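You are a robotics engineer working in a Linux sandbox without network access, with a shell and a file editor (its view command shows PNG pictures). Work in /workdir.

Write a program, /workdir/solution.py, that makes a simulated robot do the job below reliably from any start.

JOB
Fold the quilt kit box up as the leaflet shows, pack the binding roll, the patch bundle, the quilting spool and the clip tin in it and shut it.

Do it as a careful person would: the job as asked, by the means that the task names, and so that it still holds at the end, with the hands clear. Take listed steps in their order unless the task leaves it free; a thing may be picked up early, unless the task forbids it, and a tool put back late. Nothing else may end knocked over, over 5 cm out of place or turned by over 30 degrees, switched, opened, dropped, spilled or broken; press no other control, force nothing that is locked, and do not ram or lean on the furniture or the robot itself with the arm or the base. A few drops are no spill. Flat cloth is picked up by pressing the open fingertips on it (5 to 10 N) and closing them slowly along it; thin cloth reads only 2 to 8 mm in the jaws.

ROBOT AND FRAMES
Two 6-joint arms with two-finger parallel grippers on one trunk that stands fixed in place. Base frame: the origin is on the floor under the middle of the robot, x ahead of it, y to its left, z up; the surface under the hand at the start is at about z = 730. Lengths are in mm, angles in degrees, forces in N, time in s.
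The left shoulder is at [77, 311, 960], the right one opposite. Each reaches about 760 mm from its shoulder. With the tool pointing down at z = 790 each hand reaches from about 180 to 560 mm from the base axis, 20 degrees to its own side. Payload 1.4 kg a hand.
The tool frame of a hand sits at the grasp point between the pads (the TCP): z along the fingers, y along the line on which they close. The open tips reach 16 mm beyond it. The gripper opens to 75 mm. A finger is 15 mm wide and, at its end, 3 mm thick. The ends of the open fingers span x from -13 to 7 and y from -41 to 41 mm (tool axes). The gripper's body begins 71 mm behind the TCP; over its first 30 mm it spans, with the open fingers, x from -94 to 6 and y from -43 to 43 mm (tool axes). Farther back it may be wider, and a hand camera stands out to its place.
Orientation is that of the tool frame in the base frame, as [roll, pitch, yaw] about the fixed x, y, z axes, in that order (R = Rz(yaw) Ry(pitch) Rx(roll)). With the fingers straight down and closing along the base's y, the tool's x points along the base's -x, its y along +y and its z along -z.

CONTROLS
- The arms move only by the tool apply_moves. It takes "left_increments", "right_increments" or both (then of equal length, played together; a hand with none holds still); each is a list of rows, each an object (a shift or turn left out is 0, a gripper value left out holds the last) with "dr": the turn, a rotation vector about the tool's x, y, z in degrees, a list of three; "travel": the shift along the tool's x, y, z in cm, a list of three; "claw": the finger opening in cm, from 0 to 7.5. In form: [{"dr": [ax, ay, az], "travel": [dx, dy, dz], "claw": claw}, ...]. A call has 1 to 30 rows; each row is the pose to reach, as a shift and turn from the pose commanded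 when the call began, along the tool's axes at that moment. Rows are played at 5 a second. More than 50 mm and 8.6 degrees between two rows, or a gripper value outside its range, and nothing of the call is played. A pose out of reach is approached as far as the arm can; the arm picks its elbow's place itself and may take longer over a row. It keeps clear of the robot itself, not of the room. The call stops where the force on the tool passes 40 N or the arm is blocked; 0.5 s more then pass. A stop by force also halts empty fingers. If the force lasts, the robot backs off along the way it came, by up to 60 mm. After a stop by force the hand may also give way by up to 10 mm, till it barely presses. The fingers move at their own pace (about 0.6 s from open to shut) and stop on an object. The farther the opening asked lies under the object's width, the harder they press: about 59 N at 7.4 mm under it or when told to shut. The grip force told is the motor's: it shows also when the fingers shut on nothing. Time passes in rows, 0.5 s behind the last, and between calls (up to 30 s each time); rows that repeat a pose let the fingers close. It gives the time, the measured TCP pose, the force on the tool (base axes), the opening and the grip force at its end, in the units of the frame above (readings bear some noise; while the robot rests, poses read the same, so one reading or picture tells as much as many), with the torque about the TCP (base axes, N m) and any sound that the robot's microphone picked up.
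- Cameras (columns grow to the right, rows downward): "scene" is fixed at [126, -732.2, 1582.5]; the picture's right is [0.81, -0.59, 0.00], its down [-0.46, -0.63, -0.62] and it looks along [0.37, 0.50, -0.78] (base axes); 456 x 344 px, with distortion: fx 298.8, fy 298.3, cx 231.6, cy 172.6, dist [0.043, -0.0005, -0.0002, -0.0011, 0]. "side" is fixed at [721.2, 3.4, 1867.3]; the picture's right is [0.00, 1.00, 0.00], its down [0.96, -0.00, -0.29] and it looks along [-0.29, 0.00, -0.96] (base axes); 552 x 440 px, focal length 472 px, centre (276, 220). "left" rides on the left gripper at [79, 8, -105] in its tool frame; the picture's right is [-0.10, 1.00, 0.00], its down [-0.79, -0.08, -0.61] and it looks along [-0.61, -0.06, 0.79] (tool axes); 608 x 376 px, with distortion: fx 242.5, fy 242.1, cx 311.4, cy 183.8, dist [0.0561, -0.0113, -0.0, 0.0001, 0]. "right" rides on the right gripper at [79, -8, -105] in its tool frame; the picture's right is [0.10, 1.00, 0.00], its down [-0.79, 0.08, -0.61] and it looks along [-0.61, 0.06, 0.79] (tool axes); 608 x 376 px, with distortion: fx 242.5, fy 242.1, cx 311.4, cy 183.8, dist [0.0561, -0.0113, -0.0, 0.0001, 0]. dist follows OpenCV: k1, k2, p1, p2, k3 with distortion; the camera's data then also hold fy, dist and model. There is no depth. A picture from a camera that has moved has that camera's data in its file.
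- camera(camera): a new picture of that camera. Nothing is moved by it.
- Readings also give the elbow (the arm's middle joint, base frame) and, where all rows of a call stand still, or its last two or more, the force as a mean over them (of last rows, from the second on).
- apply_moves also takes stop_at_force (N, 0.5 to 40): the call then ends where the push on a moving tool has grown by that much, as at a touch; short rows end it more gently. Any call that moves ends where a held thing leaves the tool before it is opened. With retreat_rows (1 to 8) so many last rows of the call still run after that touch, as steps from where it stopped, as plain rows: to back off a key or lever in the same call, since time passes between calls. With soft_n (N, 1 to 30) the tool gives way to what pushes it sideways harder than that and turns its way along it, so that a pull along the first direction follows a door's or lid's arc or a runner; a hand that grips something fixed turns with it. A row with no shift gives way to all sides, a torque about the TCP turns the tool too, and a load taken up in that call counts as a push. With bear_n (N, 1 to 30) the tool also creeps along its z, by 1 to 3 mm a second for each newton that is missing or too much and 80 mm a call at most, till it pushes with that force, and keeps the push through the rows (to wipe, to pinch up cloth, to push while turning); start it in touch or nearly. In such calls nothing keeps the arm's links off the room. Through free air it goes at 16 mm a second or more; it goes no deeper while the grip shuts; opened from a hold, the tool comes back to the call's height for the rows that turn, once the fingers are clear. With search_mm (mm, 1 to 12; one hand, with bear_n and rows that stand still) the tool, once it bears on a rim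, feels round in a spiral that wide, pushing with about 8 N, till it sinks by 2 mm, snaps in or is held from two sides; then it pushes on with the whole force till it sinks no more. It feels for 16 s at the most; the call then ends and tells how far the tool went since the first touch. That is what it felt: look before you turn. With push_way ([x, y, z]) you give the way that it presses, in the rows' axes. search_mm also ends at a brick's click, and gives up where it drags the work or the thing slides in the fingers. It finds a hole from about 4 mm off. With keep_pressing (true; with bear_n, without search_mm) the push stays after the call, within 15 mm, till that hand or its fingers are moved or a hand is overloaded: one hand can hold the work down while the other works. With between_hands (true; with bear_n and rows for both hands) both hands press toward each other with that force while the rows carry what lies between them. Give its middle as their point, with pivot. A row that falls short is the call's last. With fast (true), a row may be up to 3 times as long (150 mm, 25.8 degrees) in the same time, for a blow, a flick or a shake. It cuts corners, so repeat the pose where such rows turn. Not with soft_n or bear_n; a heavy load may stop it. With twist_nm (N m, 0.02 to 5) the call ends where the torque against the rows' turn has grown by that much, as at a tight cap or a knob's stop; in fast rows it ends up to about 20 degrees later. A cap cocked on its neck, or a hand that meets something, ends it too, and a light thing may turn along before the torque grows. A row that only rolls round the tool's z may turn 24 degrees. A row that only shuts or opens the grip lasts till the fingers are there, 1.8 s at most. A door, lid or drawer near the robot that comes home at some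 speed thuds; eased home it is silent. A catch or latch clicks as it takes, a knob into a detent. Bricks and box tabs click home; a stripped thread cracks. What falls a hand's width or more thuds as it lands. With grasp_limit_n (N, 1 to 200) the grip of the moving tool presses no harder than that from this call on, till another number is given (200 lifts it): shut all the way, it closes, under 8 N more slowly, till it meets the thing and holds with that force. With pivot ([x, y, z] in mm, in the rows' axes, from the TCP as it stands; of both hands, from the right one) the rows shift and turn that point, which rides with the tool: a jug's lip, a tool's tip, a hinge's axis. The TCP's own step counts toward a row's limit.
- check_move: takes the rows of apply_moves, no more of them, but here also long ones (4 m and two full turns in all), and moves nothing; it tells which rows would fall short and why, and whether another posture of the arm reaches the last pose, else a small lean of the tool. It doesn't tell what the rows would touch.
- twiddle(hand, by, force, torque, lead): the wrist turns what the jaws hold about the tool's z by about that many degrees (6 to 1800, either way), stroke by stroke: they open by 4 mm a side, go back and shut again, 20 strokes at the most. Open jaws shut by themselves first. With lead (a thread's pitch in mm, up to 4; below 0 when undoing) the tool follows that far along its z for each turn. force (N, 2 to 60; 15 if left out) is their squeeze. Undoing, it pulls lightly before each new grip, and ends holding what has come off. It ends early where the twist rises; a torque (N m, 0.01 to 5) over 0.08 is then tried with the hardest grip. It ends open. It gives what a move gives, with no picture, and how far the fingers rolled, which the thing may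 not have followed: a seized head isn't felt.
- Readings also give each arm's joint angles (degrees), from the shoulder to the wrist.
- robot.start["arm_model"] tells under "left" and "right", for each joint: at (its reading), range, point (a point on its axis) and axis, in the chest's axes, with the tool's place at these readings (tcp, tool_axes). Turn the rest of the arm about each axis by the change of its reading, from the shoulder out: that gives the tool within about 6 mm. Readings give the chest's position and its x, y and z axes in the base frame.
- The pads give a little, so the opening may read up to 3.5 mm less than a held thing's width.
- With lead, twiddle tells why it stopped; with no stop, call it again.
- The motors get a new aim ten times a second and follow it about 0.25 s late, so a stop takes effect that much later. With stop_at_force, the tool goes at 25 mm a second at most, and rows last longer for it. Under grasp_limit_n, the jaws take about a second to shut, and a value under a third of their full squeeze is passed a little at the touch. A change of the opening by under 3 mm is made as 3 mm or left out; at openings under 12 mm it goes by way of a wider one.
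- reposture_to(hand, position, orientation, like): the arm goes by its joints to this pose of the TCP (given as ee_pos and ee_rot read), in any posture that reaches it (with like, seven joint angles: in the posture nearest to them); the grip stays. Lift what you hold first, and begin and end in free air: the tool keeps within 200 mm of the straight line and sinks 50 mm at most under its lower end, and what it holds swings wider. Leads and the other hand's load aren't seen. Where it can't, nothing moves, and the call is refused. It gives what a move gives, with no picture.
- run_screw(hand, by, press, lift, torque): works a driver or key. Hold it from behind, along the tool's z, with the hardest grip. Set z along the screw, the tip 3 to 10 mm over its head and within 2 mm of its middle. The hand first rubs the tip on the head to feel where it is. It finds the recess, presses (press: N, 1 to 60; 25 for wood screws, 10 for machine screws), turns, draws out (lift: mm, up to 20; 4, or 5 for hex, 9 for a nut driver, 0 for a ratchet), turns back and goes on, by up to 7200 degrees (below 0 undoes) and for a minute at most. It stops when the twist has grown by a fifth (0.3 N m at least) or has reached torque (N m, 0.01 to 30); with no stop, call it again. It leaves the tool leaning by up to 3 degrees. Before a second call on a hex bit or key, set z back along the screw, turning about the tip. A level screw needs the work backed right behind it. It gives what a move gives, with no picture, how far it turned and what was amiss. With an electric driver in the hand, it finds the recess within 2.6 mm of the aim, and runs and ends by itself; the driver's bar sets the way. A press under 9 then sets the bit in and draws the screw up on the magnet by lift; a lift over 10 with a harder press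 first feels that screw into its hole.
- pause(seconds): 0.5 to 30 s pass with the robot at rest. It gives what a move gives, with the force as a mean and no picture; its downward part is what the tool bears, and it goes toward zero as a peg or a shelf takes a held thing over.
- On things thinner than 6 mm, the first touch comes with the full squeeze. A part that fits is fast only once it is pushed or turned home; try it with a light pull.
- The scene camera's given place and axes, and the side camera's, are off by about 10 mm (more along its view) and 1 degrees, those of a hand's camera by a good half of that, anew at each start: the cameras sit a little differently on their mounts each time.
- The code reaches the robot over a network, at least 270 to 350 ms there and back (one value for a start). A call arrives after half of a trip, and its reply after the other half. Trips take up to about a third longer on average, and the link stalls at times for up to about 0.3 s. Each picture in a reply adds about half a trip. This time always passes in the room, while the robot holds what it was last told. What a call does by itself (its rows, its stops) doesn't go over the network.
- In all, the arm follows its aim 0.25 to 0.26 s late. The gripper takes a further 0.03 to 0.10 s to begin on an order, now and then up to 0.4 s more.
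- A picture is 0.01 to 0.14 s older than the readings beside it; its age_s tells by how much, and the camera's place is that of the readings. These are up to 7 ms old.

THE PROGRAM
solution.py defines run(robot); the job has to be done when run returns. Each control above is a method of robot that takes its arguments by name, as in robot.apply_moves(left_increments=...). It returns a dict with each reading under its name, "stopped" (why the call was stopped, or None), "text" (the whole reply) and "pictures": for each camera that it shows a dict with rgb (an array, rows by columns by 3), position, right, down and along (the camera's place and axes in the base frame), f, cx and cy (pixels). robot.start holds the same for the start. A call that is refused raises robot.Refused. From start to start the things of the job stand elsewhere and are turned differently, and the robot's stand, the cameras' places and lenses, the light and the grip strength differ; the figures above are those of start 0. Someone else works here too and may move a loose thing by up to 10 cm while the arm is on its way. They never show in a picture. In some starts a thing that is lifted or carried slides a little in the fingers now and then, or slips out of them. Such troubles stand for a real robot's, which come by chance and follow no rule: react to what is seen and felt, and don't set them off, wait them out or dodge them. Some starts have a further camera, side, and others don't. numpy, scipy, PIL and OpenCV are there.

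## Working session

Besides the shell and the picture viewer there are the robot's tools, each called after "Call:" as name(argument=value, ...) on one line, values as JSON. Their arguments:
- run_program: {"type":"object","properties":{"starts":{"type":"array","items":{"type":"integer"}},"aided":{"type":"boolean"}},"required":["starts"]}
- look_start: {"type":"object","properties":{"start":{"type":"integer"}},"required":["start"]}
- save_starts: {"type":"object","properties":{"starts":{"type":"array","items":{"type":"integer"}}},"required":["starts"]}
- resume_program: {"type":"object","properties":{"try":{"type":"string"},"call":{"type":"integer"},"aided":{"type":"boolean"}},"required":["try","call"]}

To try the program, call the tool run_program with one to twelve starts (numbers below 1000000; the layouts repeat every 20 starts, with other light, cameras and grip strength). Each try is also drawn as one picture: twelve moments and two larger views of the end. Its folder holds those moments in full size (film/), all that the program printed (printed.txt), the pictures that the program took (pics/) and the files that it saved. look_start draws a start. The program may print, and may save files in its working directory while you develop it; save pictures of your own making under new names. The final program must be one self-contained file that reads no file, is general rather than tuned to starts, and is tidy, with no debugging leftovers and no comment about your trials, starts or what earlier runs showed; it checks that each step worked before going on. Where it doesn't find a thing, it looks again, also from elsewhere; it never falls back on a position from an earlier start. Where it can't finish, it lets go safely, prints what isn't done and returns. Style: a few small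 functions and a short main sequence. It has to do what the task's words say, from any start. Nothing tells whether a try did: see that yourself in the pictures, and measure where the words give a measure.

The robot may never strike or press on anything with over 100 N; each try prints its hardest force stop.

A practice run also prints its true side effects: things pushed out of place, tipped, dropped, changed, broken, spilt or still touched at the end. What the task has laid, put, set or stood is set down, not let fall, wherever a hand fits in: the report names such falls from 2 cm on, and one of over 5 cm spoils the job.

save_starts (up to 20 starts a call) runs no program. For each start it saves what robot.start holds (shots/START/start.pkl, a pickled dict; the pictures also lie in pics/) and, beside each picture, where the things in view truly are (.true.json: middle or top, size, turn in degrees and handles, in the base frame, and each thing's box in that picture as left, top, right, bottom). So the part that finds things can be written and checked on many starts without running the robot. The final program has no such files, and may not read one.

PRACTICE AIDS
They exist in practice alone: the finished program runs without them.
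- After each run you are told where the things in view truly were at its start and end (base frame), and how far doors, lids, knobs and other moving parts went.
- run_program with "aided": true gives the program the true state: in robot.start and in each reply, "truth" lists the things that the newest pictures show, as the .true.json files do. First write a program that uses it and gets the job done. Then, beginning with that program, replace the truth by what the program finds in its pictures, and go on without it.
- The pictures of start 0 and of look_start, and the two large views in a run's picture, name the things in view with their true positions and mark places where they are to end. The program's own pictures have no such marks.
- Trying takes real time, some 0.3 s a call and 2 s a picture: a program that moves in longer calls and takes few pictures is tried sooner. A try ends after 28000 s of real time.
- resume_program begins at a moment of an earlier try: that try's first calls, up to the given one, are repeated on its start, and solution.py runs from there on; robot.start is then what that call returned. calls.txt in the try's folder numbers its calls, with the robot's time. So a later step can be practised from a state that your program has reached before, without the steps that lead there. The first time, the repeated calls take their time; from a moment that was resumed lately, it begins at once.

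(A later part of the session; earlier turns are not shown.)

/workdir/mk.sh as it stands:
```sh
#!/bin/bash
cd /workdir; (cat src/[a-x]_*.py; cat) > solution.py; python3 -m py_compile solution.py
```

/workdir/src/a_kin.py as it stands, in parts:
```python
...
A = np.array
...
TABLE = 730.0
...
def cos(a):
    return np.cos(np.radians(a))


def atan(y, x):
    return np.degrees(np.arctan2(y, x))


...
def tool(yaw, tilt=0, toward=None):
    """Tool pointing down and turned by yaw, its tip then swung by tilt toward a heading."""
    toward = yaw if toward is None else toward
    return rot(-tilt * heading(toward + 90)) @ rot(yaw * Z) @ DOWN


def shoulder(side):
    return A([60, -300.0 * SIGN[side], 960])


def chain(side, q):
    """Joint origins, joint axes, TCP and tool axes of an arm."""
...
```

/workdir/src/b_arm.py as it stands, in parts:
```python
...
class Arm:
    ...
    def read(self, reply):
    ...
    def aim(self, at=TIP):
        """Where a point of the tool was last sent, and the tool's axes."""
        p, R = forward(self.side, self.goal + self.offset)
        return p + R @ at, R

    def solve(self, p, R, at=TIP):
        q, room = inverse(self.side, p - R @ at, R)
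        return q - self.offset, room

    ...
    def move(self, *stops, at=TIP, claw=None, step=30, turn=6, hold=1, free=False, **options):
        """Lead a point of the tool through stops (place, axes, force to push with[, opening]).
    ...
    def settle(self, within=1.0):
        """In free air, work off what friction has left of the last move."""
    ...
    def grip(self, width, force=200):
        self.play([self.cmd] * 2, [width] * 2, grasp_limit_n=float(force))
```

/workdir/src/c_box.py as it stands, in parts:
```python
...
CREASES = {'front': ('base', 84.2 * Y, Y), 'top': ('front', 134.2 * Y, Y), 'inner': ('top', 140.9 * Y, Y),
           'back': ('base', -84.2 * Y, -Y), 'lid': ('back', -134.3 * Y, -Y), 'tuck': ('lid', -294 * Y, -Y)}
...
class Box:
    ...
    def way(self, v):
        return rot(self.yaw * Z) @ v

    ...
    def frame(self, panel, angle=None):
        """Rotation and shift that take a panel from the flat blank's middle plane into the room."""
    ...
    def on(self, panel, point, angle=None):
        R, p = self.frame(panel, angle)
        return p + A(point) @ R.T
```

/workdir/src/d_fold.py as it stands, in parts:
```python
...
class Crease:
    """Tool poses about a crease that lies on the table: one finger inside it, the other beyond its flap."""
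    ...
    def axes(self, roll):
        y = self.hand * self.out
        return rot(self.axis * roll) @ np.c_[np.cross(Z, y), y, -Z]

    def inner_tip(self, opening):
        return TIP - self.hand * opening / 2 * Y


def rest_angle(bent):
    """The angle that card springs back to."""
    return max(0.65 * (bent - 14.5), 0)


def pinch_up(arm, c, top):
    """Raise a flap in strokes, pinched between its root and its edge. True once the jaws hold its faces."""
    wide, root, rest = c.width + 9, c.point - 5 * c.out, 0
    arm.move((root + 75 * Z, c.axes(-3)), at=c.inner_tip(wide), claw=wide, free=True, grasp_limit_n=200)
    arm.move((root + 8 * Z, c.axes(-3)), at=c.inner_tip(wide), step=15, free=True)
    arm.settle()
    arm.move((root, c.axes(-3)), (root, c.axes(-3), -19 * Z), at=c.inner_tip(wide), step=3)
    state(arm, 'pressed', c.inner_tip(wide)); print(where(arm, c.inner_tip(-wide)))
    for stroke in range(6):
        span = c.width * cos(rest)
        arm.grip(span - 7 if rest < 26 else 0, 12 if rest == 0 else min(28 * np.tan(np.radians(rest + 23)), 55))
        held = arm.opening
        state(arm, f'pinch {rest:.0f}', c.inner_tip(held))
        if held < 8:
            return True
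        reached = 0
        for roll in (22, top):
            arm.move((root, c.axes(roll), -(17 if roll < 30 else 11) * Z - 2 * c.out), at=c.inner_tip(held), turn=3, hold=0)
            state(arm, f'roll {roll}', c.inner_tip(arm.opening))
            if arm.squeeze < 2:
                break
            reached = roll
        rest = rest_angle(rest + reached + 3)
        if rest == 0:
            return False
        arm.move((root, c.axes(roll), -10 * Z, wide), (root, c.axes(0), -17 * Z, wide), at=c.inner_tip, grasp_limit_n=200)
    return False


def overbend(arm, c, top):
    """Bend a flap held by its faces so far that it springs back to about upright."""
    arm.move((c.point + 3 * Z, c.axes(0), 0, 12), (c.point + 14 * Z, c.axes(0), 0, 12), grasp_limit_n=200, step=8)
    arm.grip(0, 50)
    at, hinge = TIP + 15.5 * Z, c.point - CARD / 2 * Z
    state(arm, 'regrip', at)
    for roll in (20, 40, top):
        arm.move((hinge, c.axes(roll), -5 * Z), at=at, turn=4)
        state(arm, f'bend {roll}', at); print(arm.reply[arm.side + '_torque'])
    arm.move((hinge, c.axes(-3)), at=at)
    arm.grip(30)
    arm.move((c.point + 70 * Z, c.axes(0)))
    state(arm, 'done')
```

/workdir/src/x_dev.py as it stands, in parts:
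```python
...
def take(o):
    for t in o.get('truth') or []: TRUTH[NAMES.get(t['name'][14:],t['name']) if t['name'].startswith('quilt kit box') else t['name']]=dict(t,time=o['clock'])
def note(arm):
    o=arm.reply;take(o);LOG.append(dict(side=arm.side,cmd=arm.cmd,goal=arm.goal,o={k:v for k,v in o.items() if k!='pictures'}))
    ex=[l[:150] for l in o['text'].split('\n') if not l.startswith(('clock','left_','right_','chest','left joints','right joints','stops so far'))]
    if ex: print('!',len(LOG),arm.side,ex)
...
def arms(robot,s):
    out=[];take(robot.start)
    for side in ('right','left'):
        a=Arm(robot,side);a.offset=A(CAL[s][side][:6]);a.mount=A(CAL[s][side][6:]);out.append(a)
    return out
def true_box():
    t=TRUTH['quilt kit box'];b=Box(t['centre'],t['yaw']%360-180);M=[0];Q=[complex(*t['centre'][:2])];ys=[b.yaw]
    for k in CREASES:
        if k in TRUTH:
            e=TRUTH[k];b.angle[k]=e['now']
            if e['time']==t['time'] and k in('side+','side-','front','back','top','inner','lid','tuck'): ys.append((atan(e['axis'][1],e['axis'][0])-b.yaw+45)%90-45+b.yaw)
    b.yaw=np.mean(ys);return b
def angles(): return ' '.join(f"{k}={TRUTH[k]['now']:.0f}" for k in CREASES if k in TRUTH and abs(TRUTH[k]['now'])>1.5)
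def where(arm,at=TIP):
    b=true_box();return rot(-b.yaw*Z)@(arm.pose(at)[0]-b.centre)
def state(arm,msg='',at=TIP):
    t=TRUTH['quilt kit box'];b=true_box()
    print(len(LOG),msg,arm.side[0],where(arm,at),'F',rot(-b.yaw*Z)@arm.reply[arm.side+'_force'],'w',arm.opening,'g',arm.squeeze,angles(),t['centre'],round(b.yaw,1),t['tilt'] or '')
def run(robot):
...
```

View /workdir/m.png

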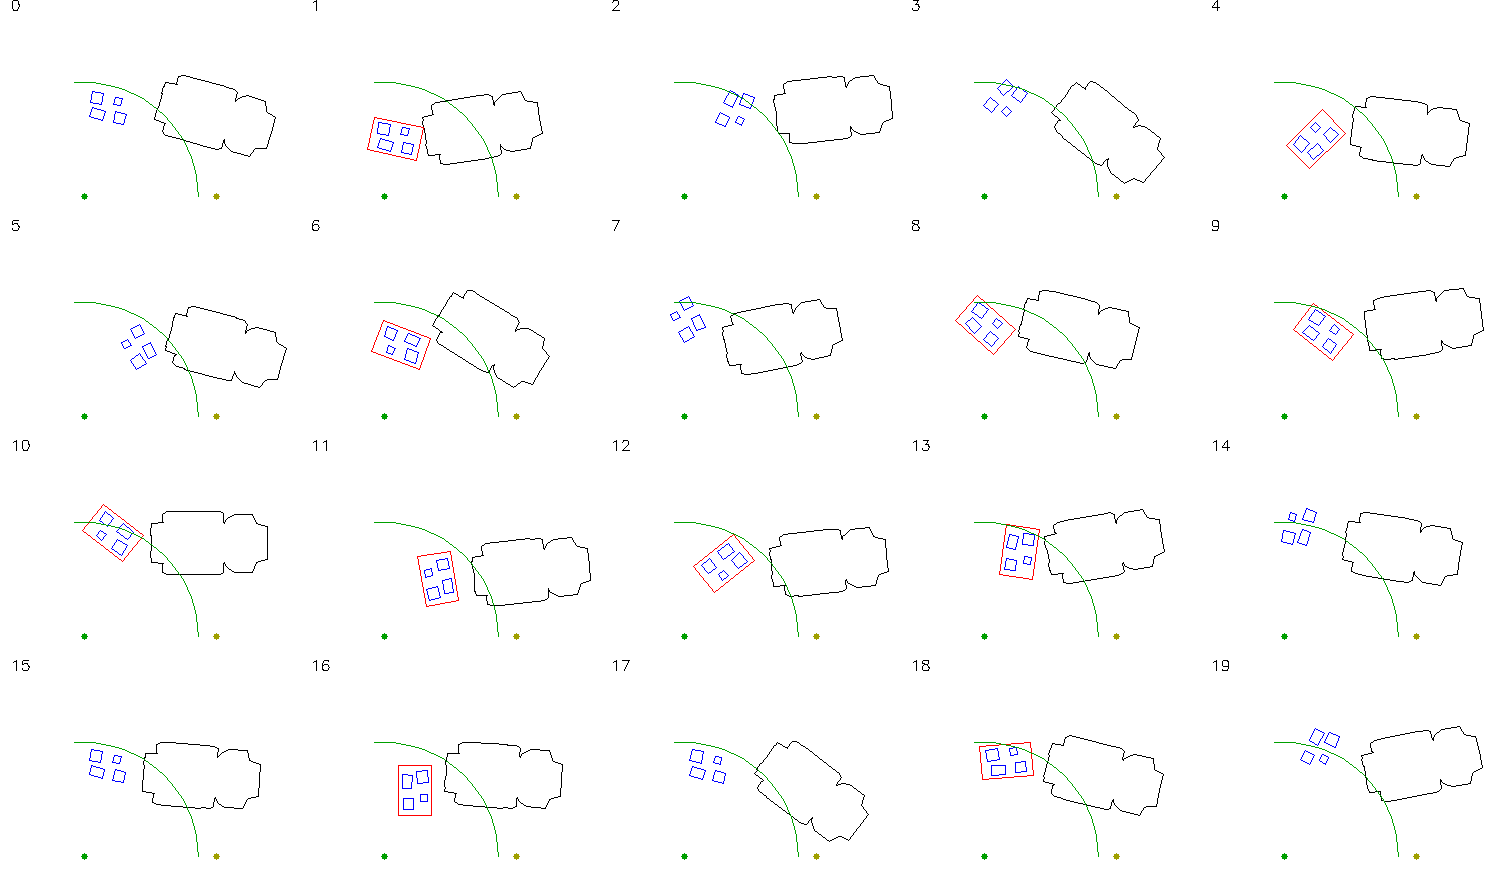

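```bash
cd /workdir
python3 - <<'E'
s=open('src/d_fold.py').read()
a=s.index('def pinch_up');b=s.index('def overbend')
s=s[:a]+'''def pinch_up(arm, c, top):
    """Raise a flap in strokes, pinched between its root and its edge. True once the jaws hold its faces."""
    wide, root, rest = c.width + 11, c.point - 5 * c.out, 0
    arm.move((root + 75 * Z, c.axes(-3)), at=c.inner_tip(wide), claw=wide, free=True, grasp_limit_n=200)
    arm.move((root + 8 * Z, c.axes(-3)), at=c.inner_tip(wide), step=15, free=True)
    arm.settle()
    arm.move((root, c.axes(-3)), (root, c.axes(-3), -19 * Z), at=c.inner_tip(wide), step=3)
    state(arm, 'pressed', c.inner_tip(wide))
    for stroke in range(7):
        span = c.width * cos(rest)
        arm.grip(span - 7 if rest < 26 else 0, 10 if rest == 0 else min(26 * np.tan(np.radians(rest + 23)), 55))
        held = arm.opening
        state(arm, f'pinch {rest:.0f}', c.inner_tip(held))
        if held < 8:
            return True
        reached = 0
        for roll in (12, 26, top):
            arm.move((root, c.axes(roll), -(19 if roll < 30 else 14) * Z - 2 * c.out), at=c.inner_tip(held), turn=3, hold=0)
            state(arm, f'roll {roll}', c.inner_tip(arm.opening))
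            if arm.squeeze < 2:
                break
            reached = roll
        rest = max(rest, rest_angle(rest + reached + 7))
        arm.move((root, c.axes(roll), -12 * Z, wide), (root, c.axes(-2), -19 * Z, wide), at=c.inner_tip, grasp_limit_n=200)
    return False


'''+s[b:]
open('src/d_fold.py','w').write(s)
E
sed -i 's/STIFF = .*/STIFF = A([1.4, 1.4, 1.4, 0.22, 0.2, 0.2])/' src/a_kin.py
./mk.sh <<'E'
def main(robot):
    R,L=arms(robot,16)
    L.move((A([250,400,950.]),tool(0)))
    for flap,along,hand,top,over in (('side+',40,-1,48,56),('side-',-20,1,38,40)):
        c=Crease(true_box(),flap,along,hand)
        if pinch_up(R,c,top):
            overbend(R,Crease(true_box(),flap,along,hand),over)
        else: return
E
```

```text
(no output)
```

Call:
run_program(starts=[16], aided=true)

```text
start 16: the program ran to its end; ended at 144 s after 62 calls; force stops 2, the hardest at 40 N; side effects: none; picture: runs/026_start16/film.png
truly, at the start (base frame, mm): quilt kit box middle [431.0, -170.0, 731.0], turned 176.0 degrees; binding roll middle [299.0, 189.0, 753.0], turned -90.0 degrees; quilt kit box inside top [431.0, -172.0, 733.0], turned 176.0 degrees; patch bundle middle [423.0, 125.0, 749.0], turned -86.0 degrees; quilting spool middle [326.0, 117.0, 755.0], turned -90.0 degrees; clip tin middle [401.0, 195.0, 747.0], turned -93.0 degrees; quilt kit box right front ear middle [321.0, -52.0, 731.0], turned to -0.0 degrees (shut 90.0, open 0.0); quilt kit box right side middle [313.0, -161.0, 731.0], turned to 0.0 degrees (shut 90.0, open 0.0); parts board middle [361.0, 157.0, 734.0], turned -90.0 degrees; quilt kit box front wall middle [439.0, -61.0, 731.0], turned to -0.0 degrees (shut 90.0, open 0.0); quilt kit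 box right back ear middle [305.0, -270.0, 731.0], turned to 0.0 degrees (shut 90.0, open 0.0); quilt kit box wall top middle [441.0, -33.0, 731.0], turned to -0.0 degrees (shut 90.0, open 0.0); quilt kit box inner wall middle [444.0, -5.0, 731.0], turned to -0.0 degrees (shut 90.0, open 0.0); quilt kit box back wall middle [423.0, -279.0, 731.0], turned to -0.0 degrees (shut 90.0, open 0.0); quilt kit box right lid wing middle [307.0, -378.0, 731.0], turned to 0.0 degrees (shut 90.0, open 0.0); quilt kit box left front ear middle [558.0, -69.0, 731.0], turned to -0.0 degrees (shut 90.0, open 0.0)
truly, at the end (base frame, mm): quilt kit box middle [465.0, -165.0, 732.0], turned 175.0 degrees; binding roll middle [299.0, 189.0, 753.0], turned -90.0 degrees; quilt kit box inside top [465.0, -167.0, 733.0], turned 175.0 degrees; patch bundle middle [423.0, 125.0, 749.0], turned -86.0 degrees; quilting spool middle [326.0, 117.0, 755.0], turned -90.0 degrees; clip tin middle [401.0, 195.0, 747.0], turned -93.0 degrees; quilt kit box right side middle [361.0, -156.0, 754.0], turned to 62.9 degrees (shut 90.0, open 0.0); quilt kit box right back ear middle [352.0, -265.0, 754.0], turned to 0.1 degrees (shut 90.0, open 0.0); quilt kit box right front ear middle [370.0, -47.0, 754.0], turned to 0.0 degrees (shut 90.0, open 0.0); quilt kit box back wall middle [456.0, -274.0, 732.0], turned to -0.0 degrees (shut 90.0, open 0.0); quilt kit box front wall middle [475.0, -56.0, 732.0], turned to 0.1 degrees (shut 90.0, open 0.0); quilt kit box wall top middle [477.0, -28.0, 732.0], turned to -0.0 degrees (shut 90.0, open 0.0); quilt kit box right lid wing middle [339.0, -372.0, 732.0], turned to 0.3 degrees (shut 90.0, open 0.0); quilt kit box left side middle [565.0, -174.0,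 756.0], turned to 74.6 degrees (shut 90.0, open 0.0); quilt kit box inner wall middle [479.0, 0.0, 732.0], turned to -0.0 degrees (shut 90.0, open 0.0); quilt kit box left back ear middle [557.0, -282.0, 755.0], turned to -2.0 degrees (shut 90.0, open 0.0)
truly, parts that move: quilt kit box right front ear turns from 90 (shut) to 0 (open) degrees: -0 at the start, -0 to -0 on the way, 0 at the end; quilt kit box right side turns from 90 (shut) to 0 (open) degrees: 0 at the start, 0 to 122 on the way, 62.9 at the end; quilt kit box front wall turns from 90 (shut) to 0 (open) degrees: -0 at the start, -0 to 1.1 on the way, 0.1 at the end; quilt kit box right back ear turns from 90 (shut) to 0 (open) degrees: 0 at the start, 0 to 0.1 on the way, 0.1 at the end; quilt kit box wall top turns from 90 (shut) to 0 (open) degrees: -0 at the start, -0 to -0 on the way, -0 at the end; quilt kit box inner wall turns from 90 (shut) to 0 (open) degrees: -0 at the start, -0 to -0 on the way, -0 at the end; quilt kit box back wall turns from 90 (shut) to 0 (open) degrees: -0 at the start, -0 to 1.5 on the way, -0 at the end; quilt kit box right lid wing turns from 90 (shut) to 0 (open) degrees: 0 at the start, 0 to 0.3 on the way, 0.3 at the end
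1 -22.3   0.9] F [-6.8 -0.8 18.1] w 48.4 g 7.4 side-=31 side+=76 front ear+=-2 back ear+=-2 [460.0, -170.0, 731.0] -2.9 
37 roll 38 r [-96.5 -23.1   2.3] F [-9.9 -2.2 13.8] w 45.6 g 7.3 side-=42 side+=75 front ear+=-2 back ear+=-2 [461.0, -170.0, 731.0] -2.9 
39 pinch 20 r [-100.5  -23.     2. ] F [ 1.1  1.2 15.7] w 43.3 g 17.6 side-=14 side+=75 front ear+=-2 back ear+=-2 [459.0, -170.0, 732.0] -3.5 
40 roll 12 r [-98.2 -24.9   2.3] F [-7.2 -0.4 20. ] w 43.3 g 16.9 side-=30 side+=75 front ear+=-2 back ear+=-2 [459.0, -170.0, 731.0] -3.5 
41 roll 26 r [-97.  -25.4   2.7] F [-7.9 -2.2 19.7] w 43.3 g 16.9 side-=44 side+=75 front ear+=-2 back ear+=-2 [459.0, -170.0, 731.0] -3.5 
42 roll 38 r [-96.9 -26.3   4.1] F [-10.6  -2.7  14.5] w 42.5 g 14.6 side-=56 side+=75 front ear+=-2 back ear+=-2 [459.0, -170.0, 731.0] -3.5 
44 pinch 33 r [-106.3  -22.1    7.1] F [-1.4 -0.6 21. ] w 30.4 g 31.0 side-=34 side+=75 front ear+=-2 back ear+=-2 [460.0, -169.0, 731.0] -3.5 
45 roll 12 r [-101.8  -24.9   10.3] F [-7.8 -0.4 24.2] w 28.9 g 30.9 side-=53 side+=75 front ear+=-2 back ear+=-2 [460.0, -169.0, 731.0] -3.5 
46 roll 26 r [-95.9 -25.5  19.4] F [-3.6  1.6 23.8] w 17.6 g 15.2 side-=83 side+=75 front ear+=-2 back ear+=-2 [460.0, -169.0, 731.0] -3.5 
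47 roll 38 r [-92.4 -23.2   1.5] F [-10.7  -2.9  12.9] w 2.7 g 34.6 side-=122 side+=75 front ear+=-2 back ear+=-2 [463.0, -169.0, 731.0] -3.5 
49 pinch 41 r [-97.6 -19.4   1.1] F [ 3.9  0.2 12.3] w 2.0 g 59.1 side-=84 side+=75 front ear+=-2 back ear+=-2 [453.0, -165.0, 731.0] -2.9 
51 regrip r [-93.8 -21.4   0.8] F [-1.9  0.3  0.1] w 2.0 g 58.8 side-=87 side+=75 front ear+=-2 back ear+=-2 [450.0, -162.0, 738.0] -2.4 4
52 bend 20 r [-100.1  -22.8   -5.2] F [-6.8 -1.6  4.5] w 2.3 g 58.9 side-=101 side+=75 front ear+=-2 back ear+=-2 [479.0, -160.0, 735.0] -2.9 2
[-0.23, -0.7, -0.12]
REACH right [ 358.6 -180.3  731.5] [ 21.   70.7  57.4  88.1  75.9 -72.2] -2.0279679336718175
53 bend 40 r [-104.9  -23.9    8.6] F [-10.   -2.6  14. ] w 2.7 g 58.7 side-=110 side+=75 front ear+=-2 back ear+=-2 [505.0, -154.0, 741.0] -2.4 6
[0.12, -2.44, -0.17]
REACH right [ 358.6 -180.3  731.5] [ 21.   70.7  57.4  88.1  75.9 -72.2] -2.0279679336717464
54 bend 40 r [-105.2  -23.8    6.3] F [-6.5 -0.4 12.9] w 2.7 g 59.9 side-=111 side+=75 front ear+=-2 back ear+=-2 [505.0, -154.0, 740.0] -2.3 5
[-0.05, -1.97, -0.18]
57 done r [-102.   -21.3   75.1] F [-1.3  0.5 -2.5] w 30.0 g 0.0 side-=63 side+=75 front ear+=-2 back ear+=-2 [465.0, -165.0, 732.0] -5.1
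```

```bash
cd /workdir && cut -c1-150 runs/026_start16/printed.txt | head -42
```

```text
7 pressed r [ 86.5 -38.6  -1.5] F [-3.6 -0.9 20.9] w 61.6 g 0.1  [431.0, -170.0, 731.0] -4.0 
8 pinch 0 r [ 88.1 -37.8  -1.8] F [-3.1 -0.8 21.9] w 52.3 g 5.9  [434.0, -170.0, 731.0] -4.5 
9 roll 12 r [ 88.2 -37.7   0.4] F [ 6.7  1.3 15.7] w 49.5 g 7.4 side+=16 [433.0, -170.0, 731.0] -4.0 
! 10 right ['stopped in row 5 (right hand): the force on the tool passed its limit at 40 N (the readings are from after the stop); the commanded pose 
10 roll 26 r [ 95.1 -39.6   4.5] F [ 0.3 -0.7  0.4] w 45.2 g 0.0 side+=6 [430.0, -170.0, 731.0] -4.0 
12 pinch 3 r [ 94.4 -41.5  -1.3] F [-8.4 -1.4 20. ] w 46.0 g 15.2 side+=5 [429.0, -170.0, 732.0] -4.0 
13 roll 12 r [ 91.2 -38.5   0.5] F [ 6.7  1.  15.5] w 46.0 g 15.2 side+=20 [429.0, -170.0, 731.0] -4.0 
14 roll 26 r [ 88.1 -38.9  -1. ] F [ 6.1  0.2 14.2] w 46.0 g 15.1 side+=34 [429.0, -170.0, 731.0] -4.0 
15 roll 48 r [ 88.2 -38.7  -1.5] F [ 1.7 -0.2 17.4] w 45.6 g 11.0 side+=56 [428.0, -170.0, 731.0] -4.0 
17 pinch 28 r [100.1 -41.4   2. ] F [ 1.7  1.1 21.6] w 35.9 g 28.6 side+=24 [430.0, -170.0, 731.0] -4.0 
18 roll 12 r [ 96.9 -38.1   8.6] F [ 6.3  1.2 17.9] w 29.2 g 28.5 side+=46 [430.0, -170.0, 731.0] -4.0 
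19 roll 26 r [ 93.5 -37.8  10.8] F [ 3.5  1.4 19.1] w 27.7 g 28.9 side+=61 [430.0, -170.0, 731.0] -4.0 
20 roll 48 r [ 88.6 -40.1  17.3] F [-7.7 -0.7 24.2] w 21.4 g 20.1 side+=92 [435.0, -171.0, 731.0] -3.4 
! 21 right ['stopped in row 15 (right hand): the force on the tool passed its limit at 40 N (the readings are from after the stop); the commanded pose
22 pinch 45 r [ 87.6 -41.3  23.9] F [-6.3 -2.1  5.8] w 2.0 g 58.7 side+=101 [461.0, -172.0, 731.0] -3.5 
24 regrip r [ 92.3 -42.1  16.7] F [-9.4 -2.2 -0.8] w 2.0 g 55.6 side+=88 [465.0, -168.0, 736.0] -3.4 2
25 bend 20 r [ 91.2 -39.6   7.5] F [5.4 1.8 7.3] w 2.0 g 55.4 side+=108 [457.0, -173.0, 731.0] -3.5 
[0.16, 0.22, 0.2]
26 bend 40 r [ 88.4 -39.8   5.3] F [-1.4  0.   9.1] w 2.0 g 55.8 side+=129 [463.0, -173.0, 731.0] -3.5 
[0.06, 0.18, -0.1]
27 bend 56 r [ 87.1 -40.    4.2] F [-2.6  0.3 14.2] w 2.7 g 59.2 side+=143 front ear+=-8 back ear+=-8 [466.0, -173.0, 731.0] -3.5 
[0.45, 1.08, 0.07]
! 29 right ["right hand out of reach, approached as far as the arm can: row 1 (row 1: the arm can't take that pose from this posture; short by 0.0 mm 
30 done r [ 94.7 -41.9  78.6] F [10.2  3.  -1. ] w 30.0 g 0.0 side+=76 front ear+=-2 back ear+=-2 [462.0, -170.0, 731.0] -2.9 
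33 pressed r [-92.7 -20.1   0.3] F [ 2.2  0.8 21. ] w 60.8 g 0.1 side+=76 front ear+=-2 back ear+=-2 [462.0, -170.0, 731.0] -2.9 
34 pinch 0 r [-95.3 -19.8   0. ] F [ 0.7 -0.7 21.9] w 51.9 g 8.7 side+=76 front ear+=-2 back ear+=-2 [460.0, -170.0, 731.0] -2.9 
35 roll 12 r [-94.3 -21.8   0.7] F [-7.   0.9 19.6] w 49.1 g 10.2 side-=17 side+=76 front ear+=-2 back ear+=-2 [460.0, -170.0, 731.0] -2.9 
36 roll 26 r [-94.1 -22.3   0.9] F [-6.8 -0.8 18.1] w 48.4 g 7.4 side-=31 side+=76 front ear+=-2 back ear+=-2 [460.0, -170.0, 731.0] -2.9 
37 roll 38 r [-96.5 -23.1   2.3] F [-9.9 -2.2 13.8] w 45.6 g 7.3 side-=42 side+=75 front ear+=-2 back ear+=-2 [461.0, -170.0, 731.0] -2.9 
39 pinch 20 r [-100.5  -23.     2. ] F [ 1.1  1.2 15.7] w 43.3 g 17.6 side-=14 side+=75 front ear+=-2 back ear+=-2 [459.0, -170.0, 732.0] -3.5 
40 roll 12 r [-98.2 -24.9   2.3] F [-7.2 -0.4 20. ] w 43.3 g 16.9 side-=30 side+=75 front ear+=-2 back ear+=-2 [459.0, -170.0, 731.0] -3.5 
41 roll 26 r [-97.  -25.4   2.7] F [-7.9 -2.2 19.7] w 43.3 g 16.9 side-=44 side+=75 front ear+=-2 back ear+=-2 [459.0, -170.0, 731.0] -3.5 
42 roll 38 r [-96.9 -26.3   4.1] F [-10.6  -2.7  14.5] w 42.5 g 14.6 side-=56 side+=75 front ear+=-2 back ear+=-2 [459.0, -170.0, 731.0] -3.5 
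44 pinch 33 r [-106.3  -22.1    7.1] F [-1.4 -0.6 21. ] w 30.4 g 31.0 side-=34 side+=75 front ear+=-2 back ear+=-2 [460.0, -169.0, 731.0] -3.5 
45 roll 12 r [-101.8  -24.9   10.3] F [-7.8 -0.4 24.2] w 28.9 g 30.9 side-=53 side+=75 front ear+=-2 back ear+=-2 [460.0, -169.0, 731.0] -3.5 
46 roll 26 r [-95.9 -25.5  19.4] F [-3.6  1.6 23.8] w 17.6 g 15.2 side-=83 side+=75 front ear+=-2 back ear+=-2 [460.0, -169.0, 731.0] -3.5 
47 roll 38 r [-92.4 -23.2   1.5] F [-10.7  -2.9  12.9] w 2.7 g 34.6 side-=122 side+=75 front ear+=-2 back ear+=-2 [463.0, -169.0, 731.0] -3.5 
49 pinch 41 r [-97.6 -19.4   1.1] F [ 3.9  0.2 12.3] w 2.0 g 59.1 side-=84 side+=75 front ear+=-2 back ear+=-2 [453.0, -165.0, 731.0] -2.9 
51 regrip r [-93.8 -21.4   0.8] F [-1.9  0.3  0.1] w 2.0 g 58.8 side-=87 side+=75 front ear+=-2 back ear+=-2 [450.0, -162.0, 738.0] -2.4 4
52 bend 20 r [-100.1  -22.8   -5.2] F [-6.8 -1.6  4.5] w 2.3 g 58.9 side-=101 side+=75 front ear+=-2 back ear+=-2 [479.0, -160.0, 735.0] -2.9 2
[-0.23, -0.7, -0.12]
REACH right [ 358.6 -180.3  731.5] [ 21.   70.7  57.4  88.1  75.9 -72.2] -2.0279679336718175
```

```bash
cd /workdir
cat > src/e_walls.py <<'E'


def leaning(arm, p, least, turn=90, toward=None):
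    """The most upright tool axes, leaning by at least so much, with which an arm reaches a point."""
    if toward is None:
        toward = atan(*(p - shoulder(arm.side))[1::-1])
    for tilt in range(least, 66, 3):
        R = tool(toward + turn, tilt, toward)
        if arm.solve(p, R)[1] > 15:
            break
    return R


def travel(arm, p, R, over=130, **options):
    """Go up, across and to the place above a point."""
    p0, R0 = arm.aim()
    up = max(TABLE + over - p0[2], 0) * Z
    arm.move((p0 + up, R0), (A([p[0], p[1], max(TABLE + over, p[2])]), R), step=45, turn=7.5, hold=0, free=True, **options)


def hold(arm, p, R, force=18):
    """Press on the card with the shut fingers."""
    travel(arm, p, R, claw=0, grasp_limit_n=30)
    arm.move((p + 7 * Z, R), step=25, free=True)
    arm.settle(2)
    arm.move((p, R), (p, R, -force * Z), step=4)


def let_go(arm, up=90):
    p, R = arm.aim()
    arm.move((p, R), (p + up * Z, R), hold=0)


def fold_ear(arm, box, ear):
    """Sweep an ear round with the shut fingers."""
    _, point, out = CREASES[ear]
    end, hand = out[1], np.sign(point[0])
    R = tool(box.yaw + 70 * end, 20 if end > 0 else 0)
    spot = A([hand * 112, point[1] + 42 * end, -7])
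    stops = []
    for a in range(-40, 161, 20):
        push = box.frame(ear, {ear: a})[0][:, 2] * np.clip(a / 60, 0, 2)
        stops.append((box.on(ear, spot, {ear: a}), R, push))
    travel(arm, stops[0][0], R, over=80, claw=0, grasp_limit_n=30)
    arm.move(stops[0], step=20)
    for k in (4, 7, 10):
        arm.move(*stops[k - 2:k + 1], hold=2)
        state(arm, ear)
    arm.move(stops[-3][:2], (stops[-3][0] + 60 * Z, R))
    state(arm, 'done')
E
python3 - <<'E'
s=open('/workdir/src/x_dev.py').read()
s=s.replace("'w',arm.opening,'g',arm.squeeze,angles(),t['centre'],round(b.yaw,1),t['tilt'] or '')","'w',arm.opening,'g',arm.squeeze,angles(),*[int(v) for v in t['centre']],round(b.yaw,1),t['tilt'] or '')")
s=s.replace("""def angles(): return ' '.join(f"{k}={TRUTH[k]['now']:.0f}" for k in CREASES if k in TRUTH and abs(TRUTH[k]['now'])>1.5)""",
"""SAID={}
def angles():
    ch=[k for k in CREASES if k in TRUTH and abs(TRUTH[k]['now']-SAID.get(k,0))>1.5]
    for k in ch: SAID[k]=TRUTH[k]['now']
    return ' '.join(f"{k}={SAID[k]:.0f}" for k in ch)""")
s=s.replace("l[:150] for","l[:230] for")
open('/workdir/src/x_dev.py','w').write(s)
E
./mk.sh <<'E'
def main(robot):
    R,L=arms(robot,16)
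    for c in ('scene','side'):
        try: take(robot.camera(camera=c))
        except Exception as e: print(e)
    b=true_box();p=b(40,160,3)
    hold(L,p,leaning(L,p,35));state(L,'hold')
    b=true_box();T=tool(b.yaw+90,25,b.yaw)
    for wait in (0,10):
        travel(R,b(-135,-20,22),T,over=80,claw=0,grasp_limit_n=30)
        R.move((b(-135,-20,22),T))
        R.move((b(-100,-20,28),T,b.way([2,0,0])),(b(-72,-20,28),T,b.way([4,0,-3])),step=10);state(R,'push')
        if wait: robot.pause(seconds=wait);R.move((b(-72,-20,28),T,b.way([4,0,-3])));state(R,'held')
        R.move((b(-135,-20,28),T),(b(-135,-20,80),T));state(R,'rest')
    for ear in ('back ear-','back ear+','front ear+','front ear-'):
        fold_ear(R,true_box(),ear)
E
```

```text
(no output)
```

Call:
resume_program(try="026_start16", call=62, aided=true)

```text
start 16: the program ran to its end; ended at 238 s after 42 calls; force stops 2, the hardest at 40 N; side effects: kit box inner is still touched; picture: runs/027_start16/film.png
truly, at the start (base frame, mm): quilt kit box middle [431.0, -170.0, 731.0], turned 176.0 degrees; binding roll middle [299.0, 189.0, 753.0], turned -90.0 degrees; quilt kit box inside top [431.0, -172.0, 733.0], turned 176.0 degrees; patch bundle middle [423.0, 125.0, 749.0], turned -86.0 degrees; quilting spool middle [326.0, 117.0, 755.0], turned -90.0 degrees; clip tin middle [401.0, 195.0, 747.0], turned -93.0 degrees; quilt kit box right front ear middle [321.0, -52.0, 731.0], turned to -0.0 degrees (shut 90.0, open 0.0); quilt kit box right side middle [313.0, -161.0, 731.0], turned to 0.0 degrees (shut 90.0, open 0.0); parts board middle [361.0, 157.0, 734.0], turned -90.0 degrees; quilt kit box front wall middle [439.0, -61.0, 731.0], turned to -0.0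 degrees (shut 90.0, open 0.0); quilt kit box right back ear middle [305.0, -270.0, 731.0], turned to 0.0 degrees (shut 90.0, open 0.0); quilt kit box wall top middle [441.0, -33.0, 731.0], turned to -0.0 degrees (shut 90.0, open 0.0); quilt kit box inner wall middle [444.0, -5.0, 731.0], turned to -0.0 degrees (shut 90.0, open 0.0); quilt kit box back wall middle [423.0, -279.0, 731.0], turned to -0.0 degrees (shut 90.0, open 0.0); quilt kit box right lid wing middle [307.0, -378.0, 731.0], turned to 0.0 degrees (shut 90.0, open 0.0); quilt kit box left front ear middle [558.0, -69.0, 731.0], turned to -0.0 degrees (shut 90.0, open 0.0)
truly, at the end (base frame, mm): quilt kit box middle [501.0, -164.0, 732.0], turned -179.0 degrees; binding roll middle [299.0, 189.0, 753.0], turned -90.0 degrees; quilt kit box inside top [501.0, -165.0, 733.0], turned -179.0 degrees; patch bundle middle [423.0, 125.0, 749.0], turned -86.0 degrees; quilting spool middle [326.0, 117.0, 755.0], turned -90.0 degrees; clip tin middle [401.0, 195.0, 747.0], turned -93.0 degrees; quilt kit box inner wall middle [498.0, 2.0, 731.0], turned to 0.2 degrees (shut 90.0, open 0.0); quilt kit box wall top middle [498.0, -26.0, 731.0], turned to 0.2 degrees (shut 90.0, open 0.0); quilt kit box front wall middle [499.0, -54.0, 732.0], turned to -0.4 degrees (shut 90.0, open 0.0); quilt kit box left front ear middle [602.0, -52.0, 755.0], turned to -1.8 degrees (shut 90.0, open 0.0); quilt kit box right side middle [396.0, -165.0, 754.0], turned to 63.0 degrees (shut 90.0, open 0.0); quilt kit box right front ear middle [394.0, -55.0, 754.0], turned to -0.0 degrees (shut 90.0, open 0.0); quilt kit box right back ear middle [422.0, -246.0, 767.0], turned to 89.6 degrees (shut 90.0, open 0.0); quilt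 kit box left side middle [603.0, -162.0, 755.0], turned to 68.5 degrees (shut 90.0, open 0.0); leaflet middle [709.0, -56.0, 863.0], turned -89.0 degrees; quilt kit box back wall middle [502.0, -273.0, 732.0], turned to 0.0 degrees (shut 90.0, open 0.0)
truly, parts that move: quilt kit box right front ear turns from 90 (shut) to 0 (open) degrees: -0 at the start, -0 to -0 on the way, -0 at the end; quilt kit box right side turns from 90 (shut) to 0 (open) degrees: 0 at the start, 0 to 122 on the way, 63 at the end; quilt kit box front wall turns from 90 (shut) to 0 (open) degrees: -0 at the start, -0.4 to 1.1 on the way, -0.4 at the end; quilt kit box right back ear turns from 90 (shut) to 0 (open) degrees: 0 at the start, 0 to 170.1 on the way, 89.6 at the end; quilt kit box wall top turns from 90 (shut) to 0 (open) degrees: -0 at the start, -0.2 to 0.2 on the way, 0.2 at the end; quilt kit box inner wall turns from 90 (shut) to 0 (open) degrees: -0 at the start, -0 to 0.2 on the way, 0.2 at the end; quilt kit box back wall turns from 90 (shut) to 0 (open) degrees: -0 at the start, -1.3 to 1.5 on the way, 0 at the end; quilt kit box right lid wing turns from 90 (shut) to 0 (open) degrees: 0 at the start, 0 to 0.3 on the way, 0.3 at the end
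4.5  484 -172 732 0.5 
REACH right [ 569.9 -172.9  816.3] [11.6 74.1 19.7 75.8 88.1 29.2] 0.4380687764373761
REACH right [ 573.6 -163.7  815.7] [12.7 76.5 15.  77.  87.4 23.1] -2.7060046932161868
REACH right [ 577.2 -154.5  815.2] [13.7 76.7 15.  75.9 86.5 16.9] -5.904921265732241
REACH right [ 580.8 -145.3  814.7] [14.8 76.8 15.  75.  85.6 10.7] -9.17572198126254
REACH right [ 584.4 -136.1  814.2] [15.8 76.9 15.  74.1 84.6  4.5] -12.53696208229951
REACH right [ 588.1 -126.9  813.7] [16.8 77.1 15.  73.4 83.5 -1.8] -16.00861088461147
REACH right [ 591.7 -117.7  813.1] [17.7 77.2 15.  72.7 82.4 -8.1] -19.611920871176153
REACH right [ 595.3 -108.5  812.6] [ 18.6  77.3  15.   72.2  81.3 -14.4] -23.369248548343762
REACH right [599.  -99.3 812.1] [ 19.4  77.5  15.   71.9  80.1 -20.9] -27.30380902136301
REACH right [602.6 -90.1 811.6] [ 20.3  77.6  15.   71.7  79.  -27.3] -31.43934745864624
REACH right [606.2 -80.9 811. ] [ 21.   77.8  15.   71.6  77.8 -33.9] -35.79971401381749
REACH right [609.9 -71.6 810.5] [ 21.8  77.9  15.   71.7  76.7 -40.5] -40.408334797086695
REACH right [613.5 -62.4 810. ] [ 22.5  78.1  15.   71.9  75.6 -47.2] -45.28758052103569
REACH right [582.5 -74.8 785.2] [ 22.5  80.1  15.   70.   75.6 -47.2] -8.101708770774167
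REACH right [592.8 -70.7 769.1] [ 22.5  82.   15.   68.1  75.6 -47.2] -16.79860705875126
REACH right [603.2 -66.6 753. ] [ 22.5  83.8  15.   66.2  75.6 -47.2] -26.062060454721973
REACH right [613.5 -62.4 736.9] [ 22.5  85.6  15.   64.5  75.6 -47.2] -35.86355190813174
REACH right [585.  -62.  740.4] [ 23.6  85.   15.   64.7  75.9 -46.1] -9.612908771787602
REACH right [589.8 -48.3 746.1] [ 24.7  84.5  15.   65.   76.2 -45. ] -19.49861859751593
REACH right [576.  -48.6 751.6] [ 25.2  83.8  15.   65.6  76.3 -44.5] -7.204637502109904
28 front ear+ r [ 78.6 116.3  31.8] F [10.2  4.1 -0.7] w 0.0 g 34.0  484 -172 732 0.5 
29 front ear+ r [61.4 68.5 29.5] F [13.3  5.5 -2.5] w 0.0 g 34.2  484 -172 732 0.5 
30 front ear+ r [90.1 37.  22.3] F [-13.4  -3.8   0.4] w 0.0 g 34.9  484 -172 732 0.5 
31 done r [65.8 67.5 98.7] F [-1.5 -0.7 -2.6] w 0.0 g 35.0  484 -172 732 0.5 
34 front ear- r [-144.4   96.9   25.1] F [-18.8  -7.8   8. ] w 0.0 g 34.4  497 -163 732 0.0 
35 front ear- r [-113.    76.9   45. ] F [0.7 4.4 3. ] w 0.0 g 34.2 side-=69 500 -163 731 0.6 
36 front ear- r [-125.6   35.3   21.4] F [ 5.1  3.5 -2. ] w 0.0 g 34.9 side-=65 500 -164 732 1.1 
37 done r [-81.5  60.2 106.1] F [-0.3 -0.7 -2. ] w 0.0 g 34.3 side-=63 501 -164 732 1.1
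```

```bash
cd /workdir && grep -v REACH runs/027_start16/printed.txt | cut -c1-260 | head -32; ls runs/027_start16/film
```

```text
'clock'
'clock'
4 hold l [ 35.7 164.   -6.7] F [-4.3  2.1 20.7] w 0.0 g 32.9 side-=63 side+=75 front ear+=-2 back ear+=-2 465 -165 732 -4.6 
7 push r [-95.5 -18.4  21.7] F [-8.6 -3.2  2.8] w 0.0 g 34.2 side-=90 478 -170 732 -1.1 
8 rest r [-146.6   -4.4   83.6] F [ 0.2 -1.2 -2.5] w 0.0 g 35.0 side-=63 478 -170 732 -1.1 
11 push r [-96.5 -10.3  24.1] F [-8.1 -1.9  2.8] w 0.0 g 34.1 side-=87 483 -171 732 0.0 
12 held r [-96.4  -9.6  24.1] F [-7.4 -3.5  2.8] w 0.0 g 34.1  483 -171 732 0.5 
13 rest r [-152.     0.2   82.4] F [ 0.2 -2.4 -3.2] w 0.0 g 34.8 side-=63 483 -171 732 0.5 
16 back ear- r [ -87.9 -113.7   28.4] F [-8.3 -1.2  1.2] w 0.0 g 34.5 side-=85 back ear-=34 484 -172 733 0.5 1
17 back ear- r [-68.8 -73.3  38.1] F [-5.9 -1.5  2.1] w 0.0 g 35.1 side-=61 back ear-=111 484 -172 732 0.5 
18 back ear- r [-94.5 -39.3  24.1] F [ 7.  -1.1 -2.1] w 0.0 g 34.7 side-=56 back ear-=170 484 -172 732 0.5 
19 done r [-64.6 -63.  100.6] F [-1.2 -0.2 -2.9] w 0.0 g 34.3 back ear-=90 484 -172 732 0.5 
22 back ear+ r [  75.3 -112.1   29.3] F [12.2 -1.  -0.9] w 0.0 g 34.3 side+=68 484 -172 732 0.5 
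23 back ear+ r [ 58.5 -67.9  30.8] F [12.6 -0.3 -2.1] w 0.0 g 34.4  484 -172 732 0.5 
24 back ear+ r [ 90.1 -35.2  25.5] F [-13.7  -2.    1.6] w 0.0 g 34.9  484 -172 732 0.5 
25 done r [ 62.6 -62.   94. ] F [-1.6 -0.1 -2.8] w 0.0 g 34.5  484 -172 732 0.5 
28 front ear+ r [ 78.6 116.3  31.8] F [10.2  4.1 -0.7] w 0.0 g 34.0  484 -172 732 0.5 
29 front ear+ r [61.4 68.5 29.5] F [13.3  5.5 -2.5] w 0.0 g 34.2  484 -172 732 0.5 
30 front ear+ r [90.1 37.  22.3] F [-13.4  -3.8   0.4] w 0.0 g 34.9  484 -172 732 0.5 
31 done r [65.8 67.5 98.7] F [-1.5 -0.7 -2.6] w 0.0 g 35.0  484 -172 732 0.5 
34 front ear- r [-144.4   96.9   25.1] F [-18.8  -7.8   8. ] w 0.0 g 34.4  497 -163 732 0.0 
35 front ear- r [-113.    76.9   45. ] F [0.7 4.4 3. ] w 0.0 g 34.2 side-=69 500 -163 731 0.6 
36 front ear- r [-125.6   35.3   21.4] F [ 5.1  3.5 -2. ] w 0.0 g 34.9 side-=65 500 -164 732 1.1 
37 done r [-81.5  60.2 106.1] F [-0.3 -0.7 -2. ] w 0.0 g 34.3 side-=63 501 -164 732 1.1 
00_0s.png
01_24s.png
02_37s.png
03_55s.png
04_74s.png
05_92s.png
06_111s.png
07_127s.png
08_146s.png
09_183s.png
10_204s.png
11_238s.png
```

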